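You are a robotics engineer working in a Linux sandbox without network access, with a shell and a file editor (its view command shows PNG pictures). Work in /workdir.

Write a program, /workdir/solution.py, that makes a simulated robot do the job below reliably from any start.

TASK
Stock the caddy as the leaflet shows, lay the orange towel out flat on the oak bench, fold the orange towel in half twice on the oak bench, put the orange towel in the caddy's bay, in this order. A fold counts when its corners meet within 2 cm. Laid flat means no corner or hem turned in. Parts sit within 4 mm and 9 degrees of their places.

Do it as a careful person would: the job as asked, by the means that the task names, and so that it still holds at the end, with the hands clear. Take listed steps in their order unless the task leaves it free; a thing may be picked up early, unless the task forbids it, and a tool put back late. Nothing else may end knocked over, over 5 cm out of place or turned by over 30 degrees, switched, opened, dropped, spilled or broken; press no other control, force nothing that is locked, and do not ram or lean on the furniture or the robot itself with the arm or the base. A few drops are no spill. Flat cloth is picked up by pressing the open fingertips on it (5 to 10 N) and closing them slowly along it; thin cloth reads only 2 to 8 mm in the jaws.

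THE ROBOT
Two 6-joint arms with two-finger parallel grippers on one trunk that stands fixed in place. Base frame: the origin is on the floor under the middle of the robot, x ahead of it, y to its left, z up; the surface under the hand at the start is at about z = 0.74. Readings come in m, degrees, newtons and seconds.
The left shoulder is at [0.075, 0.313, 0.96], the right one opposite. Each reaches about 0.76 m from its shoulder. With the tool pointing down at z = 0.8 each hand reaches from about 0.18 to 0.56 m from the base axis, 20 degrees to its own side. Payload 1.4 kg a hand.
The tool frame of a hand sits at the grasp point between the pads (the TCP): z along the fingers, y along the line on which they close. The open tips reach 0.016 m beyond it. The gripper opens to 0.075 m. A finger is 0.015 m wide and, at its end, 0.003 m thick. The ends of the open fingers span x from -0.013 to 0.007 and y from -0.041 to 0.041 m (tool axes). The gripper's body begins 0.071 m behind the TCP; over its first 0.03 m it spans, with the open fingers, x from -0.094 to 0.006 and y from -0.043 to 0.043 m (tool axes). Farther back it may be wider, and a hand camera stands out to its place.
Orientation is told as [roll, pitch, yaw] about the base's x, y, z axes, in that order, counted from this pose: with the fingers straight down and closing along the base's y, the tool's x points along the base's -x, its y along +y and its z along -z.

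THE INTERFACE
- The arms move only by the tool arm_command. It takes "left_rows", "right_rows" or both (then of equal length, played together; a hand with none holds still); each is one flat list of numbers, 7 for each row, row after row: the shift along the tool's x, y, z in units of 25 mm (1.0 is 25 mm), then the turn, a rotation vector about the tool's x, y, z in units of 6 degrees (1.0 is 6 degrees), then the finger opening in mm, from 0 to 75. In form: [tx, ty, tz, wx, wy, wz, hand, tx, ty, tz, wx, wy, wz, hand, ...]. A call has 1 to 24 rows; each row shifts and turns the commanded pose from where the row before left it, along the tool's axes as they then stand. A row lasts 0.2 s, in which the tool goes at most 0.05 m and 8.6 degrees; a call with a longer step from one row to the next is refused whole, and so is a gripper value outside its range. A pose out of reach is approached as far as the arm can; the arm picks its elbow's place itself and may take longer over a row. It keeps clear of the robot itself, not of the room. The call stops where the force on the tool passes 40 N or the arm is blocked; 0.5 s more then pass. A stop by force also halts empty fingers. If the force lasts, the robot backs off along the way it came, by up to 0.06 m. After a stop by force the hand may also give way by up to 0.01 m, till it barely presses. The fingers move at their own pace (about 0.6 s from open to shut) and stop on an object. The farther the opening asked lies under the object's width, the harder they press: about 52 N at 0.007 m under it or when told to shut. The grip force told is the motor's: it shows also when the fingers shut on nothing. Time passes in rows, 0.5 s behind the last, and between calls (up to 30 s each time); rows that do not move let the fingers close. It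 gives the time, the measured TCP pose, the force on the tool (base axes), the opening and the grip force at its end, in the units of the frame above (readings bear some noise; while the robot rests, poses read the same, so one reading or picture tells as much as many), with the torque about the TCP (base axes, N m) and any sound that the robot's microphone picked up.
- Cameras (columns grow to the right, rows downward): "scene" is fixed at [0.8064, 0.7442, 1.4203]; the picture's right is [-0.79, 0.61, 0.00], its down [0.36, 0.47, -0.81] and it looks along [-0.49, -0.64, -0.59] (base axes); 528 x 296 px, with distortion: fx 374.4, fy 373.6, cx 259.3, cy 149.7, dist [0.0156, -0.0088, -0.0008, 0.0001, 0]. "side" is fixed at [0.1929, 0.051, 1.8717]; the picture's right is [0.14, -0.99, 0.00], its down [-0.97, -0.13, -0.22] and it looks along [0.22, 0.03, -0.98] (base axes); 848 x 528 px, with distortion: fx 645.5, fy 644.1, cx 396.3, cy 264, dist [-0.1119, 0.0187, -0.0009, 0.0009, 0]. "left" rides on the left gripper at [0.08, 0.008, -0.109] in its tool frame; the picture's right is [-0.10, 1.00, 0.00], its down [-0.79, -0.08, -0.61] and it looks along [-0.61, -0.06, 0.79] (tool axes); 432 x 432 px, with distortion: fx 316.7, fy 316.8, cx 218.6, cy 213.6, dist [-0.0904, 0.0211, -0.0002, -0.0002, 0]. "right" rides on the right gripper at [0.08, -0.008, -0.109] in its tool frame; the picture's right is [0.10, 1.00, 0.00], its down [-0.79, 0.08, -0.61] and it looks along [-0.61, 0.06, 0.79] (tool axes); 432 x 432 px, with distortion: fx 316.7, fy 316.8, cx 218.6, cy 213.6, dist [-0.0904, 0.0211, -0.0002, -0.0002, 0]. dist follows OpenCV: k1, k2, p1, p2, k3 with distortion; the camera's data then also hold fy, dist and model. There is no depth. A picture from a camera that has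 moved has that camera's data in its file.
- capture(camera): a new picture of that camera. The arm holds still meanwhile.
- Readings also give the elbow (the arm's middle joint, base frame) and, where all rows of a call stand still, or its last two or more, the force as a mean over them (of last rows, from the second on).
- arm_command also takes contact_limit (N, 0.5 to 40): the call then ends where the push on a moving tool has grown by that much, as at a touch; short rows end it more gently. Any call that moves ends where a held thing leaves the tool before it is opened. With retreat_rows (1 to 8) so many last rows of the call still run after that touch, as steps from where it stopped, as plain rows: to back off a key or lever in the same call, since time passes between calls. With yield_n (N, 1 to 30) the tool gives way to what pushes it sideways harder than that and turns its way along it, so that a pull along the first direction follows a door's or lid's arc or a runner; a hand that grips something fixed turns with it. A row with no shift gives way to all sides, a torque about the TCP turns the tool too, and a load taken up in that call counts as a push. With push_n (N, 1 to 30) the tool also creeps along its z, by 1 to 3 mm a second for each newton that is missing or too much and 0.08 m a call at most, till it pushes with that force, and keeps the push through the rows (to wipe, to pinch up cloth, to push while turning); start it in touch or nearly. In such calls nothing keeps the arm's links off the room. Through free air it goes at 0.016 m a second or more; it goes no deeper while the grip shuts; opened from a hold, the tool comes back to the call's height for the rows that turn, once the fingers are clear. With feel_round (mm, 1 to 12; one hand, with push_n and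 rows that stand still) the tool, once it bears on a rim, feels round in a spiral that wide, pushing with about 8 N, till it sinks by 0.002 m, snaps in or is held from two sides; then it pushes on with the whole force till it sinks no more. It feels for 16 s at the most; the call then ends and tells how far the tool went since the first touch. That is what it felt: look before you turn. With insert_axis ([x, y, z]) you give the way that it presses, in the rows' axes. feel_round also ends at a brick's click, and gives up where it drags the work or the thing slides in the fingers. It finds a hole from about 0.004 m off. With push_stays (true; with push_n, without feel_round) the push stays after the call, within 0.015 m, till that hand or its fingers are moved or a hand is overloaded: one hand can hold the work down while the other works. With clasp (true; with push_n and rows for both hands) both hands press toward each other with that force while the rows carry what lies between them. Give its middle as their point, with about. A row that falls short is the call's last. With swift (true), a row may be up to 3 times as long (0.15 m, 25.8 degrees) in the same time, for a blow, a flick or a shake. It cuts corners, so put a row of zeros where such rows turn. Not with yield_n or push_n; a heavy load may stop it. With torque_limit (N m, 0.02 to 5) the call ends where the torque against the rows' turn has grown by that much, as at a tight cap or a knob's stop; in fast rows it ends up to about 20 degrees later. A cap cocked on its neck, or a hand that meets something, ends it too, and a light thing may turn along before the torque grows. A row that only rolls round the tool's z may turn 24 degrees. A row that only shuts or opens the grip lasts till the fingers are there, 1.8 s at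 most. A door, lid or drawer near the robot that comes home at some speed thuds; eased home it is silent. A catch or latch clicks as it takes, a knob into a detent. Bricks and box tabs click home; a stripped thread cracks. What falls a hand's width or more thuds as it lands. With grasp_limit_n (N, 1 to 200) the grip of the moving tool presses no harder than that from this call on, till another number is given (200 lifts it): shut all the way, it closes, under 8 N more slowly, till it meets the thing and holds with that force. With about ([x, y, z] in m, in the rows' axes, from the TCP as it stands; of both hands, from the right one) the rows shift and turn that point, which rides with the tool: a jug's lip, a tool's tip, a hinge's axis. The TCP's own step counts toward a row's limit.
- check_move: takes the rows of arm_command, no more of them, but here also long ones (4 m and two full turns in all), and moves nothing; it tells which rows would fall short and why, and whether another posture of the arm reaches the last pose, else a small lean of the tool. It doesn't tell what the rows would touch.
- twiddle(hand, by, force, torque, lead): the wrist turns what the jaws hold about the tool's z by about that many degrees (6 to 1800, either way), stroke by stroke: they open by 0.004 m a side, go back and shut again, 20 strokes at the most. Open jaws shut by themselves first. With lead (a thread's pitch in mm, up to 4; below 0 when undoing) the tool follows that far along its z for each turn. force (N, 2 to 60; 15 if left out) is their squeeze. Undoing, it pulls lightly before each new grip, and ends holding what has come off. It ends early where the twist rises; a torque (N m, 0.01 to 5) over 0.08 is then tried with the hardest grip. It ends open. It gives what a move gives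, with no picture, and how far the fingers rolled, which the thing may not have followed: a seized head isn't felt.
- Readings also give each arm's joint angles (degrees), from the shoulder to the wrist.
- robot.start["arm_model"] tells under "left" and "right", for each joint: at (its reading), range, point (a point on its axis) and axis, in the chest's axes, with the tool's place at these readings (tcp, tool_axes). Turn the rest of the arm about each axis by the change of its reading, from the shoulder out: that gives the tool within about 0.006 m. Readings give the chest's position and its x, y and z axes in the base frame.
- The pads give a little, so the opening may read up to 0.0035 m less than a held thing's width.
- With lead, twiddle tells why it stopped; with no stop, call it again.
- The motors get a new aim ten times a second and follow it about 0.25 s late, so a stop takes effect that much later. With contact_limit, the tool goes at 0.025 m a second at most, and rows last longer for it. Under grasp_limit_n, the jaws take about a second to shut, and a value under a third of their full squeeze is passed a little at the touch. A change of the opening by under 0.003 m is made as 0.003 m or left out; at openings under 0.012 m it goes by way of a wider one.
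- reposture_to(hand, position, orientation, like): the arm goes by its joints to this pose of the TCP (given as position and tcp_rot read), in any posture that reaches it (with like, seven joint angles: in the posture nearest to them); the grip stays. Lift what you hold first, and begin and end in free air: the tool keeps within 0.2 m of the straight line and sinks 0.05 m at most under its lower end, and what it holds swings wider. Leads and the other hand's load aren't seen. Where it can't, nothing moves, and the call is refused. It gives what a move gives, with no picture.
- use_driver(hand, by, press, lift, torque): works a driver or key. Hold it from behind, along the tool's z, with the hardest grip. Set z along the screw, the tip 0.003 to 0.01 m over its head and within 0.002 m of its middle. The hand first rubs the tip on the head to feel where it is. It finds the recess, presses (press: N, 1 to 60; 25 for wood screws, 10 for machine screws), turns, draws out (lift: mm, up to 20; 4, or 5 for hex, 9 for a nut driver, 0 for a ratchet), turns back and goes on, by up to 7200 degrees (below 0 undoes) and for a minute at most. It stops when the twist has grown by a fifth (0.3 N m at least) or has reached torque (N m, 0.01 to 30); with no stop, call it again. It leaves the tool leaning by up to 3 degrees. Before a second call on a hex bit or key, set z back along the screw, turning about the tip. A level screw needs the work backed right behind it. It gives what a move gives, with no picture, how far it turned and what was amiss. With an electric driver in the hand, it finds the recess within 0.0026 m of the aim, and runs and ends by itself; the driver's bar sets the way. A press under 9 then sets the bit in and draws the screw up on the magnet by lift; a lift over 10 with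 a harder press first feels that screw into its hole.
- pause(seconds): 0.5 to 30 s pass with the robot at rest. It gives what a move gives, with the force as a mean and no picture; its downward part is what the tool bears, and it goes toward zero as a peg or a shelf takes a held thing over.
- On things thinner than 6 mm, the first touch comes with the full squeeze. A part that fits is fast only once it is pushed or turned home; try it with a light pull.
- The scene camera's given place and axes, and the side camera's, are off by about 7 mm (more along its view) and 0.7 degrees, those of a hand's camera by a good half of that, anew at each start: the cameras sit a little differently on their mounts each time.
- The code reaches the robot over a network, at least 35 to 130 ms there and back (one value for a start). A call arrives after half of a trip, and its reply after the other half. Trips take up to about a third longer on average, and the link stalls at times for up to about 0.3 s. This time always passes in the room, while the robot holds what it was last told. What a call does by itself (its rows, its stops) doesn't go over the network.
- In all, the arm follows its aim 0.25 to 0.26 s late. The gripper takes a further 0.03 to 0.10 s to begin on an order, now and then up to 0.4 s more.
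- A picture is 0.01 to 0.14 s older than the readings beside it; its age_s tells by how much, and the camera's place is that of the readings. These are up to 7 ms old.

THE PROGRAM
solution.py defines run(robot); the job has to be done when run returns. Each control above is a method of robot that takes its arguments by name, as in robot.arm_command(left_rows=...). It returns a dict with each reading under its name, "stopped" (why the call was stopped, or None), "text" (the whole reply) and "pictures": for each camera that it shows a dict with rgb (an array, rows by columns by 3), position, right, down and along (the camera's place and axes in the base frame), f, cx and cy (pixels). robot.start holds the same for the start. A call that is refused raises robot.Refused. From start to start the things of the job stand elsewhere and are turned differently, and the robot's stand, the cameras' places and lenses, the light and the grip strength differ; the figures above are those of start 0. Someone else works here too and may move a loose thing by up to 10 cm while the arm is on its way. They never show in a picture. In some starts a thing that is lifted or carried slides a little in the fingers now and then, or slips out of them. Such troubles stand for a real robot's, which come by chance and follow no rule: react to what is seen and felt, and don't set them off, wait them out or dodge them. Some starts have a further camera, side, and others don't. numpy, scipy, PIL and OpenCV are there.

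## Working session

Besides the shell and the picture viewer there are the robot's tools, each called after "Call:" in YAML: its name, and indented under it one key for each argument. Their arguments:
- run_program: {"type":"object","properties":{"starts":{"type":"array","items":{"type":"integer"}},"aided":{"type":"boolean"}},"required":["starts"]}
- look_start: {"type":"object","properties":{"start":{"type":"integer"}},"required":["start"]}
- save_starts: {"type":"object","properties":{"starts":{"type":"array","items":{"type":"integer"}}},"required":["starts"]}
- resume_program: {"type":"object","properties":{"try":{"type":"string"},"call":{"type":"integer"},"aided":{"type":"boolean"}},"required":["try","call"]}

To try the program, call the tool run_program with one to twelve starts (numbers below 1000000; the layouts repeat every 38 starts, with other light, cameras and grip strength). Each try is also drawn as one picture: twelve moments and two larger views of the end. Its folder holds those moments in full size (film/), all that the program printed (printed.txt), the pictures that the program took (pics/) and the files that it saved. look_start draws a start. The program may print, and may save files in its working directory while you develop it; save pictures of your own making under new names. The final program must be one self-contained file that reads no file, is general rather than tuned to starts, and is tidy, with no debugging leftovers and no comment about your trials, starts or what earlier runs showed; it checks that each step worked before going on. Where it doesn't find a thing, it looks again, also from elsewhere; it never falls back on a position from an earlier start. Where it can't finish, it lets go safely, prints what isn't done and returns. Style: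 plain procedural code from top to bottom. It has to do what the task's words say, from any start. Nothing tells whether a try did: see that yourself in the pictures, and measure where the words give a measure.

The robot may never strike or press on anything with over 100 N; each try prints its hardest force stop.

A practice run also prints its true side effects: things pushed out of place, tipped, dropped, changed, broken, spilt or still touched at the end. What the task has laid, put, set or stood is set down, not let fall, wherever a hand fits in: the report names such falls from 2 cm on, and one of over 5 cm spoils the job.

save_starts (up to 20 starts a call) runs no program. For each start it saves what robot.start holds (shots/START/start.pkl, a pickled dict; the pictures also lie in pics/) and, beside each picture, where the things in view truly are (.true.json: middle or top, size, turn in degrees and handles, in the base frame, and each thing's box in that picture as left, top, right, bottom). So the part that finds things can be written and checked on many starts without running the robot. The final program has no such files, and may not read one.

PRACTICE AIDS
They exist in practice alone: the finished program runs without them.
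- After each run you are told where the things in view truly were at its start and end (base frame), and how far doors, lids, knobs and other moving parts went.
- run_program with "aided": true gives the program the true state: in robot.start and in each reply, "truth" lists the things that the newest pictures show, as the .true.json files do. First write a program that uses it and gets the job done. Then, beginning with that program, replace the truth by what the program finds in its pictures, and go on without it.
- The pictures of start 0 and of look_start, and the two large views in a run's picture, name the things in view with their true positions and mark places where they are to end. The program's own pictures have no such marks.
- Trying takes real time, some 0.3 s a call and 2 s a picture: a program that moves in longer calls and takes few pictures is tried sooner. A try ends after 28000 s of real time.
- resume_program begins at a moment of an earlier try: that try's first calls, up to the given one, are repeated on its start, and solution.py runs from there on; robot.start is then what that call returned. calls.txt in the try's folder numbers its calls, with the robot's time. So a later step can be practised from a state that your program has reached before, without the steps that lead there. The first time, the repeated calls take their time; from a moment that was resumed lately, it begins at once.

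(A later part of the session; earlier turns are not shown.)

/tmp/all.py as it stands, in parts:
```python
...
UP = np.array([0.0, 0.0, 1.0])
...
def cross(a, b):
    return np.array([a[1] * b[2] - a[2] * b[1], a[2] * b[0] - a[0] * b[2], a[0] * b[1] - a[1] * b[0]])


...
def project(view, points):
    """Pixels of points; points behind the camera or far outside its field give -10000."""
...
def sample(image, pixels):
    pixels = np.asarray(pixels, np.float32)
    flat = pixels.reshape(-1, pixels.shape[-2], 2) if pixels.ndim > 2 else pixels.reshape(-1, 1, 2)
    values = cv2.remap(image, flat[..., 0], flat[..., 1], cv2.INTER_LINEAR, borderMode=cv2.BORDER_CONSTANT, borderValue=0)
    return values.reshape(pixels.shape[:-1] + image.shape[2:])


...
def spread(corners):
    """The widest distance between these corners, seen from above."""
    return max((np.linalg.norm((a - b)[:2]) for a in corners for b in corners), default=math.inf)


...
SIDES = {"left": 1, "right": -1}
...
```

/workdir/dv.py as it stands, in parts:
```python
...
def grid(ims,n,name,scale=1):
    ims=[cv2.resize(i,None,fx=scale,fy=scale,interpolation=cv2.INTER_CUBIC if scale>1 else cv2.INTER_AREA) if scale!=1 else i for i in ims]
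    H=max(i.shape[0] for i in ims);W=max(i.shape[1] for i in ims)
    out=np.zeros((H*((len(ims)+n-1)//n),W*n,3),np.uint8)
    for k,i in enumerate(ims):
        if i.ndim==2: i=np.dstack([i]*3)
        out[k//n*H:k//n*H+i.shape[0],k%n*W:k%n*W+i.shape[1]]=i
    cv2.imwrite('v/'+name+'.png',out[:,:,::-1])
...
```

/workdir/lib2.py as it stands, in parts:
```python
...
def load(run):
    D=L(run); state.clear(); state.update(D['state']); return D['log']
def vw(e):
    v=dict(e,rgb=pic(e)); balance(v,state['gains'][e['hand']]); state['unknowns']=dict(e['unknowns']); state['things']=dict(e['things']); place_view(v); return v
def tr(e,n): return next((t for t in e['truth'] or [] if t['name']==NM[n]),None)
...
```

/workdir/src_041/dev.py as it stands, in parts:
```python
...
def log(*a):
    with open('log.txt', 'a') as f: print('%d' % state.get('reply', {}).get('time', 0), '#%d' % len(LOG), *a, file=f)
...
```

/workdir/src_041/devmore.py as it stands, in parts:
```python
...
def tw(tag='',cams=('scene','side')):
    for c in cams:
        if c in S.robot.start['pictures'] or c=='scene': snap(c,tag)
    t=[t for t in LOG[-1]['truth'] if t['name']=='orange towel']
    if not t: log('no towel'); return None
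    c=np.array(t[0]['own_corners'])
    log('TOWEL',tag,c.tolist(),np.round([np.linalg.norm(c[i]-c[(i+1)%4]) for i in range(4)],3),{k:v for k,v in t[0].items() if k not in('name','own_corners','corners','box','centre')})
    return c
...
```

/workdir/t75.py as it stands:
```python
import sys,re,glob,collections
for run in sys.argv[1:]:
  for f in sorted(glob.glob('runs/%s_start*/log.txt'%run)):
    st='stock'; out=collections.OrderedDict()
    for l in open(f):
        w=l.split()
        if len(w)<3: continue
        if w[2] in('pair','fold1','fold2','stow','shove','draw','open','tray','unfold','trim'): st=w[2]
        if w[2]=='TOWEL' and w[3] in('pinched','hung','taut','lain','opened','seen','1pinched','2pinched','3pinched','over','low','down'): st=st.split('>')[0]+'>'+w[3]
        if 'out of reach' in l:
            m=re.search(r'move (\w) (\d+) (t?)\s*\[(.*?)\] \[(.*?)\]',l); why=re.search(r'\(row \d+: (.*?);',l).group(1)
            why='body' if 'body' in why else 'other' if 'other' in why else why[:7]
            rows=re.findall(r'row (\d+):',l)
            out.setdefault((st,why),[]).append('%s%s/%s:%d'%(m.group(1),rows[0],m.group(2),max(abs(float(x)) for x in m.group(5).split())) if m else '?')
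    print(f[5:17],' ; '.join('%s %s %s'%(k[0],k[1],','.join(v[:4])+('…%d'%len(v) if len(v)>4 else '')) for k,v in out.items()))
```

```bash
cd /workdir; cat t63.py; python t63.py 041 | cut -c1-200
```

```text
# per-layer offsets through fold 2 and the stows; a: along the fold-2 way (to the right), l: toward the robot negative
import sys,re,glob,json,numpy as np
run=sys.argv[1]
def nums(s): return np.array([float(x) for x in re.findall(r'-?\d+\.?\d*(?:e-?\d+)?',s)])
def C(l): return np.array(json.loads(re.search(r'\[\[.*?\]\]',l).group(0)))
for f in sorted(glob.glob('runs/%s_start*/log.txt'%run), key=lambda s:int(re.search(r'start(\d+)',s).group(1))):
    s=int(re.search(r'start(\d+)',f).group(1)); order=None; on=False
    if len(sys.argv)>2 and str(s) not in sys.argv[2:]: continue
    for l in open(f):
        w=l.split()
        if len(w)<3 or not w[0].isdigit(): continue
        if w[2]=='fold2':
            c0=last; o=np.argsort(c0[:,1]); R,Lf=o[:2],o[2:]
            L1,L2=R[np.argsort(c0[R,2])]; L4,L3=Lf[np.argsort(c0[Lf,2])]; order=[L1,L2,L3,L4]
            way=(c0[R].mean(0)-c0[Lf].mean(0))*[1,1,0]; way/=np.linalg.norm(way); on=True; lat=np.array([-way[1],way[0],0])
            print('\n%d'%s,'strip R a%d l%d  L a%d l%d'%((c0[L2]-c0[L1])@way,(c0[L2]-c0[L1])@lat,(c0[L3]-c0[L4])@way,(c0[L3]-c0[L4])@lat),end=' ')
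        elif w[2]=='TEST' and on: print('\n    ',' '.join(w[3:]),end=' ')
        elif w[2] in('unfold','fold1','open'): on=False
        elif w[2]=='closed' and on: v=nums(' '.join(w[4:])); print('w%.1f'%(v[9]*1000),end=' ')
        elif w[2]=='TOWEL':
            last=C(l)
            if on and w[3] in('seen','end','down','3pinched','3down'):
                c=last[order]-last[order[1]]
                if np.abs(c).max()<100: print('\n         ',w[3],'a',(c@way).round().astype(int).tolist(),'l',(c@lat).round().astype(int).tolist(),'z',(last[order,2]-740).tolist(),end=' ')
        elif w[2]=='ROUND': on=False
print()

190 strip R a0 l14  L a13 l10 w9.9 
          down a [0, 0, -35, -57] l [-12, 0, 10, 5] z [3, 14, 49, 44] 
          seen a [1, 0, 14, -1] l [-12, 0, 14, -4] z [3, 12, 25, 18] w9.4 
          down a [49, 0, 2, -1] l [-28, 0, 8, -6] z [3, 26, 27, 58] 
          seen a [11, 0, 14, -16] l [-3, 0, 9, -7] z [3, 9, 15, 10] w8.7 
          down a [32, 0, 3, -9] l [-18, 0, 20, -8] z [3, 15, 17, 63] 
          seen a [25, 0, 8, 0] l [-15, 0, 15, -10] z [3, 8, 8, 46] w10.8 
          down a [33, 0, 9, -2] l [-13, 0, 13, 11] z [-18, 32, 31, 82] 
          seen a [6, 0, 10, -14] l [-8, 0, 4, -14] z [-16, -2, 8, 22] w14.7 
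          seen a [2, 0, 10, -17] l [-10, 0, 3, -17] z [-18, -2, 13, 22] w9.9 
          down a [18, 0, 17, 1] l [-49, 0, 1, -24] z [-11, 7, 9, 31] 
          seen a [3, 0, 17, 25] l [-40, 0, 1, -13] z [-14, 9, 8, 29] 
190 strip R a-6 l-1  L a12 l0 w9.4 
          down a [6, 0, -42, -66] l [1, 0, 11, 9] z [3, 9, 60, 35] 
          seen a [6, 0, 3, -14] l [2, 0, -3, -2] z [3, 9, 22, 28] w16.1 
193 strip R a5 l3  L a11 l-1 w10.6 
          down a [-6, 0, -35, -79] l [-2, 0, 9, 8] z [6, 12, 69, 37] 
          seen a [-5, 0, 1, -15] l [-2, 0, -6, -6] z [4, 9, 16, 26] w14.8 
          seen a [-5, 0, 0, -17] l [2, 0, -10, -9] z [3, 10, 16, 24] w11.8 
          seen a [-10, 0, -2, -22] l [4, 0, -6, -4] z [3, 7, 12, 21] w15.2 
          seen a [-11, 0, -4, -22] l [3, 0, -6, -4] z [3, 6, 13, 28] w14.1 
          seen a [-11, 0, -2, -23] l [4, 0, 0, 2] z [3, 6, 13, 23] w8.6 
          down a [17, 0, 0, -19] l [-16, 0, 25, 5] z [3, 8, 42, 47] 
          seen a [16, 0, 12, -9] l [-17, 0, -4, 0] z [3, 9, 24, 43] 
203 strip R a1 l-5  L a10 l7 w7.4 
          down a [-1, 0, -32, -64] l [5, 0, 27, 37] z [3, 20, 67, 53] 
          seen a [-3, 0, 9, -5] l [6, 0, 17, 10] z [3, 11, 15, 24] w7.8 
          down a [-1, 0, -26, -50] l [0, 0, 18, 2] z [3, 17, 28, 68] 
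          seen a [-3, 0, -14, -18] l [2, 0, 11, 2] z [3, 8, 15, 50] w7.8 
          down a [-2, 0, -34, -58] l [1, 0, 14, 10] z [3, 13, 44, 85] 
          seen a [-3, 0, -1, -9] l [1, 0, 15, 1] z [3, 8, 16, 45] w7.4 
          down a [-1, 0, -22, -47] l [0, 0, 17, -2] z [3, 15, 38, 67] 
          seen a [-2, 0, -4, -11] l [1, 0, 10, -5] z [3, 9, 15, 41] w8.7 
          down a [22, 0, -14, -21] l [-26, 0, -16, -25] z [3, 16, 28, 65] 
          seen a [-2, 0, 0, -13] l [-12, 0, 1, -6] z [3, 10, 18, 47] w8.7 
          down a [29, 0, -17, -25] l [-22, 0, -16, -14] z [3, 20, 38, 72] 
          seen a [-6, 0, 8, -7] l [-7, 0, 3, -1] z [3, 8, 12, 28] 
203 strip R a0 l0  L a7 l-3 w8.4 
          down a [-1, 0, -62, -65] l [1, 0, 6, 8] z [5, 11, 43, 27] 
          seen a [-1, 0, 9, -8] l [1, 0, 5, 8] z [3, 9, 21, 24] w14.3 
          seen a [-1, 0, 11, -9] l [1, 0, 5, 5] z [4, 9, 19, 21] w15.6 
          seen a [1, 0, 13, -9] l [1, 0, 6, 6] z [3, 9, 18, 21] w11.6 
          down a [24, 0, 9, -25] l [-8, 0, 10, 19] z [4, 17, 15, 66] 
          seen a [15, 0, 3, -13] l [-11, 0, 5, 5] z [4, 9, 9, 55] w11.6 
206 strip R a4 l9  L a6 l0 w11.8 
          down a [2, 0, -23, -53] l [-3, 0, 30, 13] z [4, 11, 68, 57] 
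          seen a [2, 0, 20, -16] l [-2, 0, 10, 12] z [2, 8, 18, 34] w7.0 
          down a [2, 0, -19, -42] l [-2, 0, 38, 20] z [5, 12, 14, 67] 
          seen a [3, 0, -11, -21] l [-2, 0, 37, 6] z [4, 10, 14, 38] w9.2 
          down a [16, 0, -13, -52] l [-27, 0, 19, -3] z [9, 23, 43, 73] 
          seen a [0, 0, 3, -15] l [-13, 0, 15, -4] z [5, 11, 13, 39] w8.9 
          down a [27, 0, -15, -66] l [-22, 0, 12, 8] z [4, 31, 31, 69] 
          seen a [4, 0, 2, -27] l [-1, 0, 11, -3] z [1, 9, 21, 32] w10.7 
          down a [-4, 0, -3, -71] l [-10, 0, 6, 3] z [8, 22, 27, 74] 
          seen a [4, 0, 5, -26] l [22, 0, 10, -2] z [3, 17, 27, 39] w17.0 
          seen a [-3, 0, 10, -13] l [31, 0, 7, -2] z [3, 2, 14, 32] 
208 strip R a4 l0  L a12 l-1 w8.2 
          down a [-6, 0, -34, -70] l [0, 0, 8, 13] z [4, 9, 63, 35] 
          seen a [-6, 0, 3, -10] l [0, 0, 3, 2] z [3, 8, 20, 27] w7.8 
          down a [-6, 0, -19, -42] l [-1, 0, 23, 6] z [4, 10, 44, 64] 
          seen a [-6, 0, 6, -8] l [-1, 0, 6, 4] z [3, 8, 17, 22] w9.7 
          down a [23, 0, 2, -31] l [-9, 0, 6, 0] z [7, 26, 38, 72] 
          seen a [-1, 0, 4, -16] l [-4, 0, -2, -6] z [6, 11, 32, 33] w12.2 
          seen a [-4, 0, 2, -19] l [-1, 0, -1, -4] z [6, 11, 29, 29] w11.5 
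          seen a [-2, 0, 3, -15] l [-1, 0, -5, -7] z [4, 9, 30, 30] w11.8 
          seen a [-4, 0, 7, -14] l [0, 0, -2, -6] z [6, 11, 30, 32] 
210 strip R a-6 l0  L a5 l9 w8.1 
          down a [8, 0, -19, -43] l [0, 0, 20, 8] z [3, 12, 57, 43] 
          seen a [8, 0, 13, -16] l [0, 0, 1, -6] z [3, 9, 17, 24] w8.7 
          down a [40, 0, 15, -12] l [1, 0, 7, -1] z [3, 24, 24, 52] 
          seen a [24, 0, 23, -1] l [1, 0, 6, -2] z [3, 13, 12, 36] w11.5 
          down a [47, 0, 18, 3] l [1, 0, 8, 1] z [3, 31, 26, 66] 
          seen a [24, 0, 16, 6] l [-3, 0, 10, -7] z [3, 16, 10, 50] w12.4 
          seen a [12, 0, 17, -3] l [-15, 0, 5, -15] z [3, 17, 14, 42] w13.3 
          seen a [3, 0, 6, -24] l [-25, 0, 2, -21] z [3, 9, 29, 22] w10.9 
          down a [50, 0, 8, -30] l [3, 0, 11, -9] z [3, 31, 21, 54] 
          seen a [9, 0, 17, -21] l [-8, 0, 9, -26] z [3, 9, 13, 34] 
212 strip R a-3 l-16  L a13 l0 w10.4 
          down a [4, 0, -21, -57] l [17, 0, 23, 14] z [5, 6, 62, 37] 
          seen a [4, 0, 13, -6] l [17, 0, 14, 10] z [3, 4, 21, 21] w16.5 
          seen a [2, 0, 14, -12] l [18, 0, 16, 8] z [3, 5, 18, 21] w13.9 
          seen a [2, 0, 16, -10] l [18, 0, 16, 8] z [3, 6, 17, 20] w10.6 
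          down a [23, 0, 8, -14] l [-8, 0, 18, 9] z [3, 18, 13, 50] 
          seen a [13, 0, -2, -8] l [-7, 0, 17, 8] z [3, 13, 8, 50] w10.6 
          down a [36, 0, 3, 15] l [0, 0, 14, 5] z [3, 18, 14, 49] 
          seen a [24, 0, -1, 21] l [3, 0, 17, 3] z [3, 7, 8, 45] w9.7 
          down a [-4, 0, 8, 6] l [-6, 0, 17, 14] z [4, 15, 7, 45] 
          seen a [-4, 0, 13, 30] l [-5, 0, 25, 16] z [4, 10, 3, 26] 
```

```bash
cd /workdir; grep -n "green" runs/041_start191/log.txt | cut -c1-200 | head -40; grep -n "IN THE WAY\|fold1\|patch\| room" runs/041_start192/log.txt | head -8 | cut -c1-300
```

```text
29:42 #15 survey 1 {'caddy': 'err[-0.5 -1.1  0. ] tilt 0', 'yellow': 'err[1.9 1.4 0. ] tilt 0', 'white': 'err[0.4 1.  0. ] tilt 0', 'red': 'err[0.6 1.8 0. ] tilt 0', 'blue': 'err[0.1 1.8 0. ] tilt 0',
467:563 #84 plan left green 14.9 (10, 0.044, 15.1, 16.0, 0.0373)
468:563 #84 plan right green 9.9 (50, 0.052, 13.8, 13.3, 0.041)
471:567 #85 pick green m0.77 n66 err[ 0.8  1.4 -0.1] tilt 0
474:568 #86 again green m0.80 n70 err[ 0.8  1.7 -0.2] tilt 0
478:573 #86 gripped green 0.0499
480:575 #87 carried green err[1.6 0.9 0.6] tilt 1 tool [ 0. -0.] 49.9
481:575 #87 held left green (0.6, array([-0.7,  0.4, -0.1])) m0.60 n37 err[1.1 1.4 0.5] tilt 1
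484:585 #88 carried green err[ 1.6 -0.3 -0.6] tilt 1 tool [-0.  1.] 49.9
485:585 #88 held left green (0.66, array([ 0.1, -0.4,  0.3])) m0.66 n35 err[ 1.6 -0.7 -0.3] tilt 1
492:592 #88 down green [-0.6  2.3 -0.7]
494:596 #89 stood green m0.81 n70 err[ 2.   0.1 -0.3] tilt 0
495:596 #89 plan right green 9.9 (50, 0.052, 13.8, 13.3, 0.041)
500:607 #90 pick green m0.77 n71 err[ 1.9  0.4 -0.8] tilt 0
503:611 #91 again green m0.98 n52 err[ 1.2  0.3 -1.4] tilt 0
511:618 #91 gripped green 0.0
513:621 #91 plan right green 9.9 (50, 0.052, 13.8, 13.3, 0.041)
516:624 #92 pick green m0.80 n71 err[ 1.2 -1.6 -1.9] tilt 0
519:626 #93 again green m0.98 n53 err[ 1.9  0.6 -1.7] tilt 0
527:632 #93 gripped green 0.0
529:634 #93 plan right green 9.9 (50, 0.052, 13.8, 13.3, 0.041)
532:637 #94 pick green m0.81 n71 err[ 1.4 -1.9 -2. ] tilt 0
535:640 #95 again green m0.98 n50 err[ 1.9  0.3 -1.6] tilt 0
543:646 #95 gripped green 0.0
545:648 #95 plan right green 9.9 (50, 0.052, 13.8, 13.3, 0.041)
548:652 #96 pick green m0.79 n68 err[ 1.3 -1.9 -1.9] tilt 0
551:654 #97 again green m0.98 n50 err[ 2.1  0.3 -1.5] tilt 0
559:661 #97 gripped green 0.0
561:664 #97 plan right green 9.9 (50, 0.052, 13.8, 13.3, 0.041)
564:667 #98 pick green m0.79 n70 err[ 1.3 -1.8 -1.8] tilt 0
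567:669 #99 again green m0.98 n53 err[ 2.1  0.6 -1.5] tilt 0
575:677 #99 gripped green 0.0
577:679 #99 plan right green 9.9 (50, 0.052, 13.8, 13.3, 0.041)
580:682 #100 pick green m0.80 n72 err[ 1.3 -1.7 -1.9] tilt 0
583:685 #101 again green m0.98 n50 err[ 1.9  0.4 -1.5] tilt 0
591:691 #101 gripped green 0.0
593:694 #101 plan right green 9.9 (50, 0.052, 13.8, 13.3, 0.041)
596:697 #102 pick green m0.78 n71 err[ 1.2 -1.8 -1.8] tilt 0
599:699 #103 again green m0.96 n53 err[ 2.2  0.5 -1.4] tilt 0
607:706 #103 gripped green 0.0
552:638 #92 patch 6.0 [array([0.425, 0.044, 0.743]), array([1., 0., 0.])]
553:639 #92 MARK room 639.5
569:656 #96 room 0.042 0.087 0.084
665:743 #102 room 0.042 0.065 0.063
760:837 #108 room 0.042 0.05 0.029
857:930 #114 room 0.042 0.059 0.051
861:931 #114 fold1 -9.5 {'left': array([  0.55846845,   0.17927883,   0.74175   , -39.55571353,  24.        ,  -4.17781726]), 'right': array([ 0.58980351, -0.04884962,  0.74175   , 58.44428647, 42.        ,  4.17781726])}
879:949 #114 IN THE WAY right [ 0.59  -0.049  0.742 58.444 42.     4.178]
```

```bash
cd /workdir; sed -n 495,513p runs/041_start191/log.txt | cut -c1-420; sed -n 850,882p runs/041_start192/log.txt | cut -c1-300; grep -c "out of reach" runs/041*/log.txt; python t75.py 041
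```

```text
596 #89 plan right green 9.9 (50, 0.052, 13.8, 13.3, 0.041)
596 #89 travel l 0.0 0.038 [0.053 0.075]
603 #89 move l 20  [0.2878 0.3891 0.9682] [-2.2 -0.9 -1.8] 64.0  
603 #89 travel r 0.0 0.004 [0.075 0.026]
607 #89 move r 18  [ 0.2458 -0.0782  0.9005] [ 0.3 -0.5 -3.8] 72.3  
607 #90 pick green m0.77 n71 err[ 1.9  0.4 -0.8] tilt 0
607 #90 travel r 0.24 -0.008 [0.023 0.014]
611 #90 move r 17  [ 0.2996 -0.1168  0.8708] [-0.3 -0.2 -0.5] 72.3  
611 #91 again green m0.98 n52 err[ 1.2  0.3 -1.4] tilt 0
613 #91 move r 7  [ 0.3    -0.1165  0.8585] [ 0.7  0.2 67.9] 72.3 out of reach right hand out of reach, approached as far as the arm can: row 2 (row 2: the arm would meet the robot's body; short by 0.014 m and 0.0 degrees)
613 #91 nudge r [-0.3 -0.  -0.4] [ 0.4 -0.2  1.3] 
614 #91 nudge r [-0.1 -0.   0. ] [ 0.1 -0.6  1.2] 
615 #91 nudge r [ 0.  -0.  -0.1] [ 0.1 -0.2  1. ] 
616 #91 nudge r [-0.  -0.1  0. ] [ 0.4 -0.6  0.6] 
616 #91 nudge r [0. 0. 0.] [ 0.  -0.1  0.9] 
617 #91 nudge r [0. 0. 0.] [0.4 0.1 1.4] 
618 #91 gripped green 0.0
621 #91 move r 2  [ 0.2985 -0.1176  0.869 ] [-0.7 -0.9 -1.6] 72.3  
621 #91 plan right green 9.9 (50, 0.052, 13.8, 13.3, 0.041)
925 #113 travel r 0.0 0.02 [0.11  0.123]
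927 #113 move r 5  [0.3549 0.0083 0.9534] [ 0.  -1.8  0.5] 74.4  stops so far: 1
927 #114 travel r 0.0 0.021 [0.124 0.075]
930 #114 move r 13  [ 0.2869 -0.3892  0.9721] [-3.1  0.8  2.1] 74.4  stops so far: 1
930 #114 odds [0.0026 0.0014 0.0022 0.0013]
930 #114 cloth 1.042 0 [0.43  0.034 0.743]
930 #114 TOWEL seen [[291, -138, 745], [602, -102, 745], [569, 200, 743], [257, 179, 743]] 1.0 0.752 
930 #114 room 0.042 0.059 0.051
930 #114 shape [[0.289, -0.137], [0.605, -0.103], [0.574, 0.203], [0.256, 0.176]] [[314.0, 308.0], [318.0, 320.0]] [-0.002  0.002 -0.009 -0.003] 1.011
930 #114 creases [0, 0, 0, 0, 0]
931 #114 MARK laid 931.4
931 #114 fold1 -9.5 {'left': array([  0.55846845,   0.17927883,   0.74175   , -39.55571353,  24.        ,  -4.17781726]), 'right': array([ 0.58980351, -0.04884962,  0.74175   , 58.44428647, 42.        ,  4.17781726])}
931 #114 travel l 0.0 0.007 [0.076 0.029]
934 #114 move l 12  [0.5578 0.1796 0.7869] [ 0.1 -1.9 -2.2] 47.8  stops so far: 1
936 #114 move l 3  [0.5552 0.1838 0.7704] [-2.5  2.3 -0.7] 47.8  stops so far: 1
937 #114 nudge l [-1.5  0.9 -7.6] [-3.4 -1.1  0.9] 
938 #114 nudge l [ 5.3 -1.2  3.1] [ 1.3 -0.8 -0.2] 
939 #114 nudge l [-0.2 -0.8 -0.1] [ 1.1 -1.  -0.4] 
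940 #114 nudge l [-2.8 -0.6 -0.8] [-2.9  0.4  0.1] 
941 #114 nudge l [ 0.8 -0.4  0.5] [-0.4  0.8 -0.4] 
942 #114 nudge l [ 0.8 -1.  -0.1] [-0.4  0.5  0.3] 
943 #114 nudge l [ 1.2 -0.4 -0.1] [-2.5  0.7  0.4] 
944 #114 nudge l [ 0.5  0.2 -3.3] [-1.5  0.3  0.2] 
945 #114 nudge l [ 0.2 -0.  -2.5] [-2.4  1.   1.9] 
946 #114 nudge l [ 0.  -0.2 -0.1] [-1.1  1.   3. ] 
947 #114 nudge l [-0.3  0.6 -0.5] [0.  0.3 2.1] 
948 #114 nudge l [-0.6  1.1 -1.2] [-1.2 -0.8  7.1] 
949 #114 nudge l [0.  0.3 0. ] [ 0.2 -1.2  8.8] 
949 #114 pressed left [ 1.1  0.9 -0.8 -0.3 -0.   0.6] [0.2, -1.2, 8.8] stops so far: 1
949 #114 IN THE WAY right [ 0.59  -0.049  0.742 58.444 42.     4.178]
949 #114 PINCH FAILED [0.0475, 0.0744]
952 #114 move l 10 t [0.5596 0.181  0.7612] [ 1.3 -0.6  3.6] 47.8  stops so far: 1
952 #114 move r 10 t [ 0.2841 -0.4017  0.9698] [ 1.6  0.1 -2. ] 47.8  stops so far: 1
runs/041_start190/log.txt:4
runs/041_start191/log.txt:15
runs/041_start192/log.txt:0
runs/041_start193/log.txt:4
runs/041_start198/log.txt:39
runs/041_start199/log.txt:19
runs/041_start203/log.txt:0
runs/041_start206/log.txt:8
runs/041_start208/log.txt:21
runs/041_start210/log.txt:0
runs/041_start212/log.txt:3
runs/041_start214/log.txt:14
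041_start190 pair other r18/24:86,r8/17:46,r20/23:34,r1/9:34
041_start191 stock body r2/7:67,r1/7:69,r1/7:69,r1/7:68…15
041_start192 
041_start193 fold1>opened body l7/9:5,r7/9:2,l1/8:16,r1/8:26
041_start198 pair body ?,l1/14:16,r1/14:15,l1/14:16…25 ; fold1>opened body l1/9:54,r1/9:44,l5/9:12,r5/9:10…6 ; open body l1/5:8,r1/5:13,l1/5:8,r1/5:13…8
041_start199 pair body ?,l1/17:14,r1/17:22,l1/17:14…9 ; pair>opened body l1/8:46,r1/8:56,l4/5:3,r4/5:1 ; open body l1/8:10,r1/8:20,l1/8:10,r1/8:20…6
041_start203 
041_start206 pair>pinched joint 4 l10/36:17,r10/36:27,l1/3:6,r1/3:26…6 ; pair>hung joint 4 l1/3:4,r1/3:24
041_start208 pair body l1/9:9,r1/9:12,l1/9:10,r1/9:12…15 ; pair other r18/28:98,r1/21:98,l1/10:0,r1/10:3…6
041_start210 
041_start212 stock joint 4 r8/54:184 ; pair other r24/28:59,r8/13:28
041_start214 pair>pinched joint 4 l4/35:109,r4/35:56,l1/9:94,r1/9:50…6 ; pair body l1/10:12,r1/10:16,l1/10:12,r1/10:16…8
```

```bash
cd /workdir; for f in runs/041*/log.txt; do tail -1 $f; done; python - <<'E'
import pickle,collections,re
for s in (190,203):
    D=pickle.load(open(f'runs/041_start{s}/log.pkl','rb')); print(len(D['log']),len(D['snaps']))
    c=collections.Counter(l.split()[2] for l in open(f'runs/041_start{s}/log.txt') if len(l.split())>2); print(c.most_common(8))
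E
ls runs/041_start190; head -30 runs/041_start190/calls.txt | cut -c1-150; ls -la --time-style=full-iso runs/041_start190 runs/041_start191 runs/041_start214 | cut -c30-
```

```text
2151 #243 END real 4286 cpu 103
825 #119 END real 1216 cpu 59
2114 #258 END real 3410 cpu 82
2120 #250 END real 4434 cpu 103
2117 #217 END real 4339 cpu 107
2198 #231 END real 4832 cpu 102
2146 #257 END real 4653 cpu 98
2105 #235 END real 4563 cpu 92
2140 #227 END real 4501 cpu 102
2139 #245 END real 4262 cpu 103
2165 #241 END real 4618 cpu 106
2153 #201 END real 4877 cpu 116
243 93
[('move', 550), ('nudge', 520), ('travel', 254), ('station', 126), ('TOWEL', 93), ('edge', 64), ('shape', 36), ('carried', 30)]
257 110
[('move', 596), ('nudge', 567), ('travel', 266), ('station', 145), ('TOWEL', 110), ('edge', 80), ('shape', 38), ('pressed', 32)]
calls.txt
film
film.png
laid.pkl
log.pkl
log.txt
pics
printed.txt
room.pkl
solution.py
stocked.pkl
1 2.6 s arm_command
2 2.7 s capture
3 2.8 s capture
4 4.6 s arm_command
5 4.7 s capture
6 4.8 s capture
7 6.7 s arm_command
8 6.8 s capture
9 6.9 s capture
10 8.5 s arm_command
11 8.6 s capture
12 8.7 s capture
13 14.5 s arm_command
14 17.9 s arm_command
15 18.0 s capture
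16 21.3 s arm_command
17 21.4 s capture
18 24.6 s arm_command
19 24.7 s capture
20 28.3 s arm_command
21 31.3 s arm_command
22 31.4 s capture
23 34.9 s arm_command
24 34.9 s capture
25 38.0 s arm_command
26 38.1 s capture
27 41.2 s arm_command
28 41.3 s capture
29 43.7 s arm_command
30 56.9 s arm_command


   4096 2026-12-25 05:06:51.496903009 +0000 .
   4096 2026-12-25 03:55:15.065095957 +0000 ..
  33972 1970-01-01 00:00:00.000000000 +0000 calls.txt
   4096 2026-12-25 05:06:51.340903016 +0000 film
1213233 1970-01-01 00:00:00.000000000 +0000 film.png
 371846 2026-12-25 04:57:21.914063200 +0000 laid.pkl
9457556 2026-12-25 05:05:39.664906235 +0000 log.pkl
 144148 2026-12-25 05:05:39.558081326 +0000 log.txt
  28672 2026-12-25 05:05:36.559592776 +0000 pics
      0 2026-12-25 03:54:12.893098749 +0000 printed.txt
 371836 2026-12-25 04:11:57.656750289 +0000 room.pkl
 151740 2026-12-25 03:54:12.274798402 +0000 solution.py
 364916 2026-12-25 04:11:37.278543027 +0000 stocked.pkl



  4096 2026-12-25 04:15:07.629042400 +0000 .
  4096 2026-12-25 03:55:15.065095957 +0000 ..
 13837 1970-01-01 00:00:00.000000000 +0000 calls.txt
  4096 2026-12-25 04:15:07.573042403 +0000 film
352962 1970-01-01 00:00:00.000000000 +0000 film.png
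977478 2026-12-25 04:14:33.909043914 +0000 log.pkl
 43954 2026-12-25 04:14:33.885968382 +0000 log.txt
 12288 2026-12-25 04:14:21.193174471 +0000 pics
   101 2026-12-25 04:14:33.882412514 +0000 printed.txt
151740 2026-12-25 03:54:16.450574922 +0000 solution.py



  4096 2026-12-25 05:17:58.748873043 +0000 .
  4096 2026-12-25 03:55:15.065095957 +0000 ..
 33322 1970-01-01 00:00:00.000000000 +0000 calls.txt
  4096 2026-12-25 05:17:58.640873048 +0000 film
451251 1970-01-01 00:00:00.000000000 +0000 film.png
342533 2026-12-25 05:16:27.740877130 +0000 log.pkl
147167 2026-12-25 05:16:27.672788220 +0000 log.txt
 20480 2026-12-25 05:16:23.684245999 +0000 pics
     0 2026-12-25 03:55:10.041056292 +0000 printed.txt
359366 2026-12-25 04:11:37.143949183 +0000 room.pkl
151740 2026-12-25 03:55:09.437580187 +0000 solution.py
353100 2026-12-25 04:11:00.114864867 +0000 stocked.pkl
```

```bash
cd /workdir; cat > t78.py <<'E'
from lib2 import *
import sys,re,json,glob,pickle
if not os.path.exists('/tmp/cl2.pkl'):
    S=[]
    for f in sorted(glob.glob('runs/041_start*/log.txt')):
        s=f.split('/')[1]; log_=load(s); trims=0
        for l in open(f):
            w=l.split()
            if len(w)>4 and w[2]=='fold2': trims=0
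            if len(w)>4 and w[2]=='trim': trims+=1
            if len(w)>4 and w[2]=='fold1': trims=0
            if len(w)>4 and w[2]=='CORNERS' and trims<1:
                e=log_[int(w[1][1:])-1]; v=vw(e); T=tr(e,'towel'); C=np.array(T['own_corners']); top=float(w[4])
                P=np.array(json.loads(re.search(r'\[\[.*?\]\]',l).group(0)))/1000; w0=np.array(json.loads(re.search(r'\]\] (\[.*?\])',l).group(1)))
                if top<.76: C=C[np.argsort(C[:,1]*SIDES[w[3]])[2:]]
                S.append((s[-3:]+w[3][0]+'SP'[top>.76],{k:x for k,x in v.items() if k not in('png','truth','things')},C,np.append(P[-1],top-.001),np.array([w0,cross(UP,w0)*-1]),P))
    pickle.dump(S,open('/tmp/cl2.pkl','wb'))
S=pickle.load(open('/tmp/cl2.pkl','rb'))
ims=[]
for name,v,C,corner,ways,P in S:
    if np.array(ways[1])@(corner-np.array([.36,.05,0]))<0 and 0: ways[1]*=-1
    span=np.arange(-0.065,0.03,0.0005); points=corner+span[:,None,None]*ways[0]+span[None,:,None]*ways[1]
    im=np.clip(np.dstack([sample(v['colour'][...,k],project(v,points)) for k in range(3)]),0,255)
    g=np.log(im[...,:2].sum(-1)+20); m=np.median(g[im[...,0]>1.3*im[...,1]]); im=np.dstack([np.clip((g-m)*300+150,0,255)]*3).astype(np.uint8).copy()
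    def px(p): return (int((np.append(p[:2],0)-points[0,0]*[1,1,0])@np.linalg.pinv(ways)[:,1]/0.0005),int((np.append(p[:2],0)-points[0,0]*[1,1,0])@np.linalg.pinv(ways)[:,0]/0.0005))
    for c in C: cv2.circle(im,px(c),2,(0,255,0),-1)
    cv2.circle(im,px(P[0]),5,(255,0,0),1)
    for o in P[1:-1]: cv2.circle(im,px(o),4,(255,255,0),1)
    cv2.putText(im,'%s e%d t%d'%(name,spread(np.pad(P[:-1],((0,0),(0,1))))*1000,spread(C)*1000),(2,12),0,0.45,(255,0,255),1); ims.append(im)
grid(ims,8,'a')
E
python t78.py
```

```text
(no output)
```

View /workdir/v/a.png

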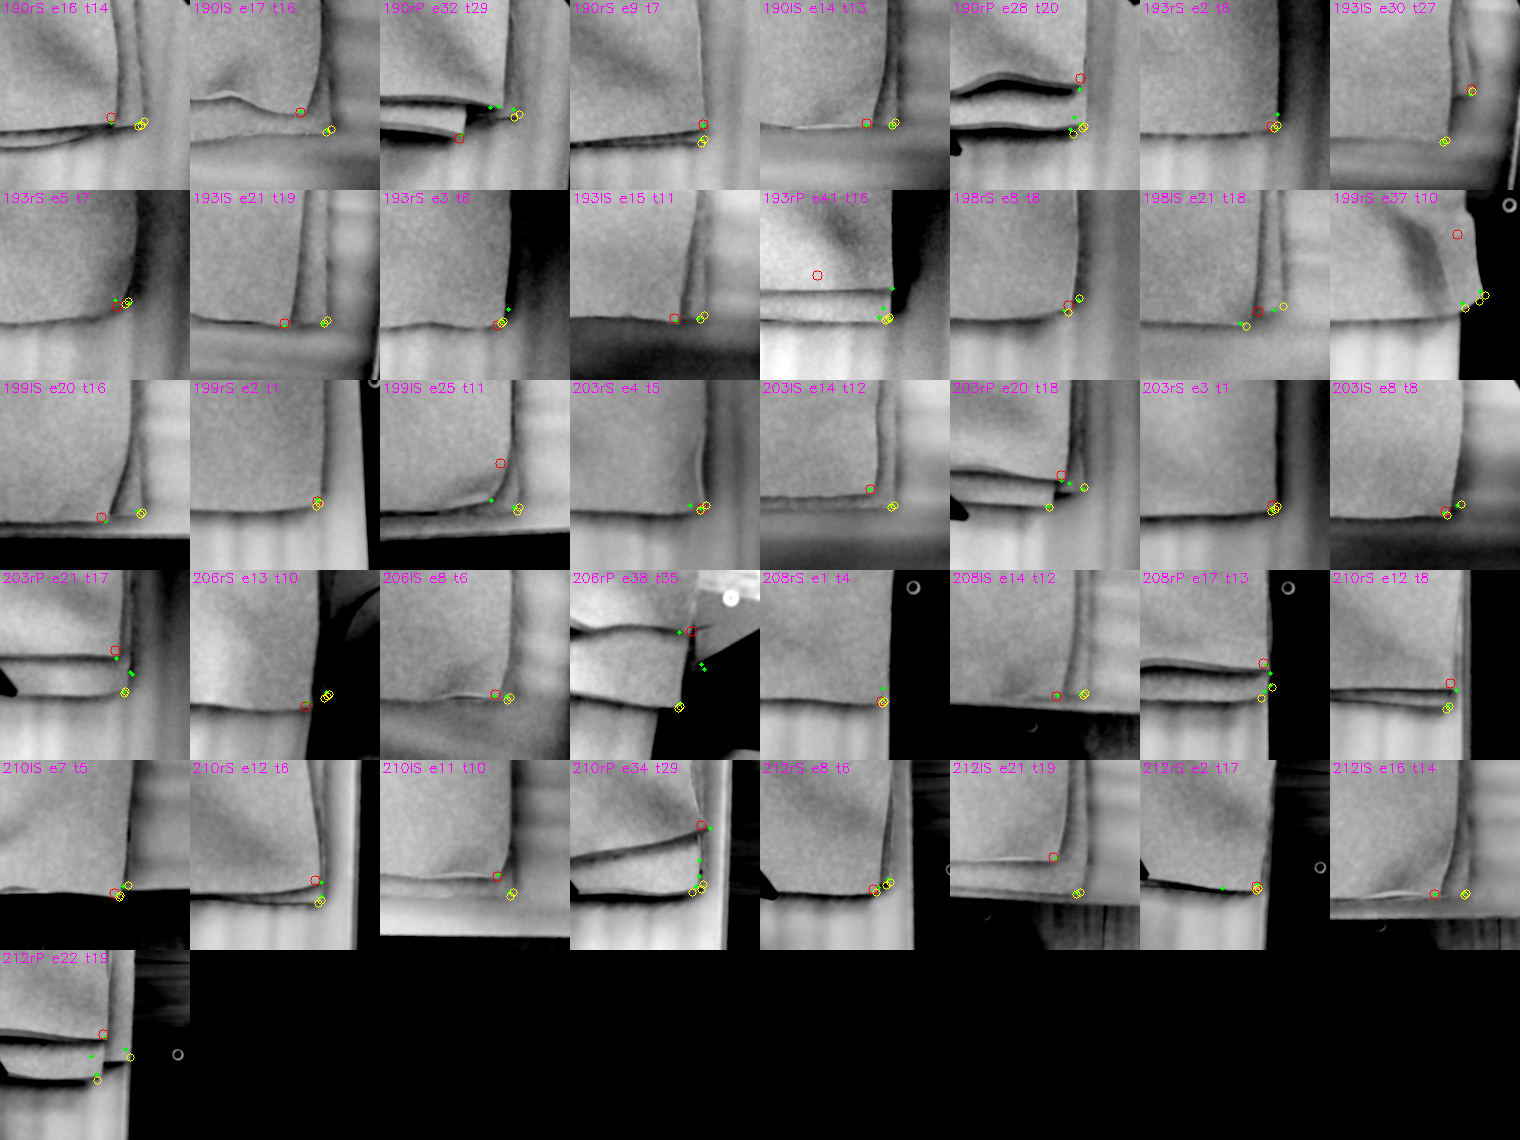

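```bash
cd /workdir; cat > t79.py <<'E'
# fold 1: top corner minus lower corner; a to the right, l away from the robot
import sys,re,glob,json,numpy as np
def C(l): return np.array(json.loads(re.search(r'\[\[.*?\]\]',l).group(0)))
for run in sys.argv[1:]:
  rows=[]
  for f in sorted(glob.glob('runs/%s_start*/log.txt'%run)):
    on=False
    for l in open(f):
        w=l.split()
        if len(w)<3 or not w[0].isdigit(): continue
        if w[2]=='fold1':
            c0=last; o=np.argsort(c0[:,0]); N,F=o[:2],o[2:]; N=N[np.argsort(c0[N,1])]; F=F[np.argsort(c0[F,1])]
            a=(c0[N[0]]-c0[N[1]])*[1,1,0]; nl=np.linalg.norm(a); a/=nl; lat=np.array([-a[1],a[0],0]); on=True; info='near%d far%d'%(nl,np.linalg.norm(c0[F[0]]-c0[F[1]])); ws=[]; guard=0; m=w[3]
        elif w[2]=='closed' and on: ws.append(float(re.search(r'\] ([\d.e-]+) scoop',l).group(1))*1000)
        elif 'out of reach' in l and on: guard+=1
        elif w[2]=='PINCH': on=False
        elif w[2]=='TOWEL':
            last=C(l)
            if on and w[3]=='seen':
                d=last[F]-last[N]; r=[d[0]@a,d[0]@lat,d[1]@a,d[1]@lat]; on=False
                print(f[5:17],'R a%3d l%3d  L a%3d l%3d'%tuple(r),'z',(last[F,2]-740).tolist(),info,'w',np.round(ws,1),'m',m,'G'*guard,'x%d'%last[N,0].min())
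                if max(np.abs(r))<40: rows.append(r)
  print(run,np.mean(rows,0).round(1),np.std(rows,0).round(1))
E
python t79.py 038 041
```

```text
Traceback (most recent call last):
  File "/workdir/t79.py", line 13, in <module>
    a=(c0[N[0]]-c0[N[1]])*[1,1,0]; nl=np.linalg.norm(a); a/=nl; lat=np.array([-a[1],a[0],0]); on=True; info='near%d far%d'%(nl,np.linalg.norm(c0[F[0]]-c0[F[1]])); ws=[]; guard=0; m=w[3]
                                                         ^^^^^
numpy._core._exceptions._UFuncOutputCastingError: Cannot cast ufunc 'divide' output from dtype('float64') to dtype('int64') with casting rule 'same_kind'
```

```bash
cd /workdir; grep -v " nudge \| station \| travel \| odds \| shape \| creases " runs/041_start214/log.txt | awk '$1>690 && $1<1300' | grep -v " move .*stops so far: [0-9]*$\| move .*  $" | cut -c1-230 | head -90
```

```text
691 #103 span 0.17 0.16 0.0043 0.0047
692 #103 span 0.182 0.1631 0.0043 0.0047
692 #103 TOWEL taut [[193, 181, 808], [184, -78, 801], [247, -21, 1083], [249, 148, 1071]] 0.14 1.103 
700 #103 TOWEL lain [[237, 196, 743], [266, -10, 788], [557, 12, 748], [535, 189, 743]] 0.66 0.792 
702 #103 TOWEL opened [[237, 196, 743], [266, -12, 786], [562, 0, 743], [530, 227, 746]] 0.71 0.791 
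727 #107 cloth 0.743 0 [0.415 0.095 0.743]
727 #107 TOWEL seen [[237, 196, 743], [266, -12, 786], [564, -1, 743], [545, 222, 746]] 0.73 0.791 
727 #107 room 0.043 0.062 0.032
727 #107 pair 4.9 [0.543 0.223] [0.24  0.196] 3.1 {'l': [0.515, 0.205, -96.914, 24.0], 'r': [0.272, 0.17, -42.914, 0.0]}
748 #107 pressed left [ 2.   1.6  0.3  0.6 -0.4  0.6] [1.5, -0.6, 10.6] 
768 #107 pressed right [ 0.  -0.1 -1.1  0.7  0.7  0. ] [-0.1, 1.1, 8.4] 
771 #109 move l 14 t [0.5112 0.2071 0.7633] [11.9 -7.5 28.2] 28.8 stopped in row 6 (right hand): the held thing left the tool; the commanded pose is now the measured one 
771 #109 move r 14 t [0.2762 0.1694 0.762 ] [ 6.  25.9 35.8] 31.4 stopped in row 6 (right hand): the held thing left the tool; the commanded pose is now the measured one 
782 #109 closed left [-13.    2.4  -0.3   1.7   0.   -2.7] [-1.7, -0.6, 13.3] 0.005 scoop 0 
782 #109 closed right [ 4.4  0.1 -1.3  0.9  1.8  1.3] [1.4, 1.2, 12.3] 0.0045 scoop 0 
783 #109 TOWEL pinched [[257, 200, 754], [264, -3, 783], [564, 5, 743], [512, 225, 743]] 0.64 0.788 
793 #109 TOWEL hung [[591, -34, 1040], [583, 3, 839], [593, 181, 787], [560, 218, 1063]] 0.17 1.1 
795 #109 span 0.247 0.2253 0.0042 0.0037
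795 #109 TOWEL taut [[590, -34, 1037], [581, 10, 836], [601, 186, 785], [560, 221, 1069]] 0.18 1.097 
802 #109 TOWEL lain [[260, -76, 743], [486, 4, 743], [557, 234, 743], [253, 186, 753]] 0.86 0.76 
805 #109 TOWEL opened [[264, -89, 743], [486, 4, 743], [557, 234, 743], [260, 195, 748]] 0.91 0.757 
829 #113 cloth 0.983 0 [0.408 0.078 0.743]
829 #113 TOWEL seen [[249, -77, 743], [486, 4, 743], [559, 233, 743], [254, 229, 744]] 0.95 0.757 
829 #113 room 0.043 0.03 0.042
829 #113 pair 5.0 [0.56  0.233] [0.256 0.226] 1.0 {'l': [0.524, 0.215, -70.771, 12.0], 'r': [0.288, 0.204, -46.771, -12.0]}
847 #113 pressed left [-0.1 -0.7 -0.  -0.2  0.1 -0.3] [0.3, 1.0, 10.6] 
865 #113 pressed right [-0.6 -0.4  0.5  0.4  0.1  0.1] [0.5, 1.2, 9.2] 
871 #115 move l 14 t [0.5149 0.2117 0.7633] [ 8.6 -3.4 28.6] 8.1 stopped in row 12 (left hand): the held thing left the tool; the commanded pose is now the measured one 
871 #115 move r 14 t [0.2973 0.2009 0.7631] [ 8.7 30.6 44.4] 6.9 stopped in row 12 (left hand): the held thing left the tool; the commanded pose is now the measured one 
882 #115 closed left [-10.4  -2.   -0.4   0.1  -0.5  -2.3] [-1.9, 0.5, 12.2] 0.0039 scoop 0 
882 #115 closed right [ 2.  -3.  -0.5  0.5  0.3  1. ] [-0.8, -1.6, 10.6] 0.0015 scoop 0 
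884 #115 TOWEL pinched [[246, -62, 743], [486, 4, 743], [524, 225, 742], [263, 236, 744]] 0.91 0.761 
893 #115 TOWEL hung [[516, 141, 743], [580, 247, 829], [579, 217, 1052], [588, 243, 825]] 0.16 1.098 
893 #115 PUT DOWN [0.0037, 0.0]
902 #115 TOWEL opened [[518, 145, 743], [622, 291, 743], [568, 230, 776], [627, 263, 743]] 0.2 0.811 
924 #119 cloth 0.228 0 [0.616 0.209 0.743]
924 #119 TOWEL seen [[518, 145, 743], [621, 290, 743], [562, 233, 792], [626, 262, 743]] 0.2 0.819 
924 #119 room 0.043 0.051 0.313
924 #119 pair 11 [0.52  0.148] [0.719 0.295] -62.8 {'l': [0.663, 0.267, -50.341, 42.0], 'r': [0.548, 0.176, -41.341, 12.0]}
924 #119 pair 15 [0.719 0.295] [0.52  0.148] -62.8 {'l': [0.663, 0.267, -50.341, 42.0], 'r': [0.548, 0.176, -41.341, 12.0]}
924 #119 pair 17 [0.719 0.295] [0.52  0.148] -62.8 {'l': [0.663, 0.267, -50.341, 42.0], 'r': [0.548, 0.176, -41.341, 12.0]}
924 #119 draw out left [ 0.556  0.219  0.743 -5.963 12.     0.   ]
948 #119 pressed left [ 2.7 -0.1  7.6 -0.9  0.9  0.3] [0.4, -0.5, 12.4] 
953 #120 move l 14 t [0.5625 0.2122 0.7732] [22.7 -9.9 35.1] 8.7 stopped in row 12 (left hand): the held thing left the tool; the commanded pose is now the measured one 
956 #120 closed left [ 4.3 -8.4  6.2 -1.8  2.  -0.8] [-2.0, 0.9, 12.5] 0.0059 scoop 0 
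974 #120 TOWEL opened [[348, -53, 762], [467, 72, 743], [436, 230, 767], [333, 148, 745]] 0.52 0.789 
992 #124 cloth 0.592 0 [0.464 0.097 0.743]
992 #124 TOWEL seen [[348, -53, 762], [467, 72, 743], [469, 275, 743], [331, 147, 745]] 0.55 0.781 
992 #124 room 0.043 0.012 0.127
992 #124 pair 11 [ 0.359 -0.057] [0.475 0.278] 4.8 {'l': [0.467, 0.244, -46.031, 6.0], 'r': [0.371, -0.023, -7.031, 12.0]}
1009 #124 pressed left [ 2.1  0.3  0.4 -0.4  0.3 -0.2] [0.3, -0.7, 9.8] 
1027 #124 pressed right [-0.2  0.1  3.5  0.8 -0.2 -0.3] [-0.8, 0.1, 9.0] 
1042 #126 closed left [ 6.3  3.5  0.  -0.8  0.8  0.3] [-1.6, -0.2, 10.3] 0.0091 scoop 0 
1042 #126 closed right [1.  8.5 5.  1.5 0.  1.2] [0.8, 2.2, 9.6] 0.009 scoop 0 
1043 #126 TOWEL pinched [[352, -25, 766], [468, 72, 743], [463, 261, 748], [354, 147, 746]] 0.47 0.789 
1052 #126 TOWEL hung [[231, -101, 1083], [264, 46, 902], [206, 194, 1069], [234, 124, 940]] 0.19 1.126 
1054 #126 span 0.285 0.2663 0.0083 0.0085
1054 #126 TOWEL taut [[232, -100, 1084], [254, 59, 910], [210, 191, 1064], [249, 129, 950]] 0.17 1.133 
1061 #126 TOWEL lain [[532, -68, 757], [398, 53, 745], [512, 228, 741], [411, 139, 745]] 0.4 0.796 
1064 #126 TOWEL opened [[540, -90, 756], [398, 53, 746], [536, 267, 777], [411, 139, 744]] 0.46 0.797 
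1075 #126 MOVED orange towel [0.535, 0.091, 0.75] [0.542, 0.086, 0.748] None
1088 #130 cloth 0.539 0 [0.544 0.095 0.743]
1088 #130 TOWEL seen [[563, -105, 766], [402, 44, 746], [579, 300, 743], [413, 129, 744]] 0.51 0.778 
1088 #130 room 0.043 0.047 0.199
1088 #130 pair 10.9 [ 0.631 -0.05 ] [0.637 0.275] 5.4 {'l': [0.609, 0.249, -13.041, 18.0], 'r': [0.601, -0.046, 10.959, 30.0]}
1088 #130 pair 11 [0.637 0.275] [0.416 0.127] 3.7 {'l': [0.601, 0.259, -68.232, 24.0], 'r': [0.444, 0.105, -14.232, 30.0]}
1111 #130 pressed left [ 0.9  0.1  2.7 -0.4  0.6 -0.7] [-1.7, -0.2, 7.0] 
1130 #130 pressed right [8.7 5.7 1.2 0.9 2.2 1.5] [-2.0, -1.4, 9.0] 
1141 #132 closed left [-1.3 -0.5  2.6 -0.4  0.1 -1.6] [0.6, -0.6, 8.7] 0.0037 scoop 0 
1141 #132 closed right [ 8.5 12.   1.2  2.   2.4  3.4] [1.6, 1.2, 11.1] 0.005 scoop 0 
1143 #132 TOWEL pinched [[576, -59, 791], [422, 42, 746], [575, 261, 763], [429, 125, 744]] 0.45 0.794 
1152 #132 TOWEL hung [[222, -107, 1118], [227, -20, 872], [186, 191, 1058], [179, 66, 900]] 0.22 1.12 
1153 #132 span 0.29 0.2779 0.0033 0.0048
1153 #132 TOWEL taut [[223, -109, 1118], [221, -21, 874], [186, 193, 1057], [176, 66, 903]] 0.22 1.12 
1160 #132 TOWEL lain [[528, -76, 790], [357, 5, 745], [498, 238, 749], [352, 103, 745]] 0.47 0.792 
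1163 #132 TOWEL opened [[557, -113, 774], [358, 10, 745], [520, 263, 760], [357, 108, 745]] 0.51 0.774 
1188 #136 cloth 0.557 0 [0.494 0.072 0.743]
1188 #136 TOWEL seen [[543, -124, 773], [359, 11, 745], [523, 274, 755], [358, 111, 745]] 0.55 0.773 
1188 #136 room 0.043 0.019 0.154
1188 #136 pair 11 [0.36 0.11] [ 0.564 -0.129] 1.9 {'l': [0.388, 0.088, 28.42, 6.0], 'r': [0.558, -0.087, -22.58, 36.0]}
1188 #136 pair 12.0 [ 0.589 -0.086] [0.582 0.243] 5.7 {'l': [0.56, 0.219, -10.717, 12.0], 'r': [0.567, -0.06, 13.283, 24.0]}
1207 #136 pressed left [ 0.3  0.3  2.4 -0.4 -0.7  0.5] [-1.6, 1.1, 9.0] 
1227 #136 pressed right [6.4 4.7 1.5 0.5 0.1 1. ] [-2.9, -1.4, 8.4] 
1232 #138 move l 14 t [0.5631 0.2123 0.7666] [19.6 -9.4 33.7] 17.9 stopped in row 9 (left hand): the held thing left the tool; the commanded pose is now the measured one 
1232 #138 move r 14 t [ 0.5756 -0.0456  0.7666] [34.7 25.6 45.4] 18.1 stopped in row 9 (left hand): the held thing left the tool; the commanded pose is now the measured one 
1237 #138 move l 6 t [0.5633 0.2105 0.7657] [20.  -5.8 33.1] 8.8 stopped in row 3 (right hand): the held thing left the tool; the commanded pose is now the measured one 
1237 #138 move r 6 t [ 0.5778 -0.0404  0.7669] [36.8 23.  47.5] 9.0 stopped in row 3 (right hand): the held thing left the tool; the commanded pose is now the measured one 
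1244 #138 closed left [ 1.9 -9.9  6.4 -0.3 -0.3 -1.2] [-1.8, 1.0, 0.7] 0.0063 scoop 0 
1244 #138 closed right [ 9.2 21.1  1.2  1.4  2.6  5.6] [2.3, 1.1, 10.3] 0.0045 scoop 0 
1245 #138 TOWEL pinched [[563, -95, 777], [378, 31, 745], [539, 216, 788], [385, 130, 745]] 0.47 0.798 
```

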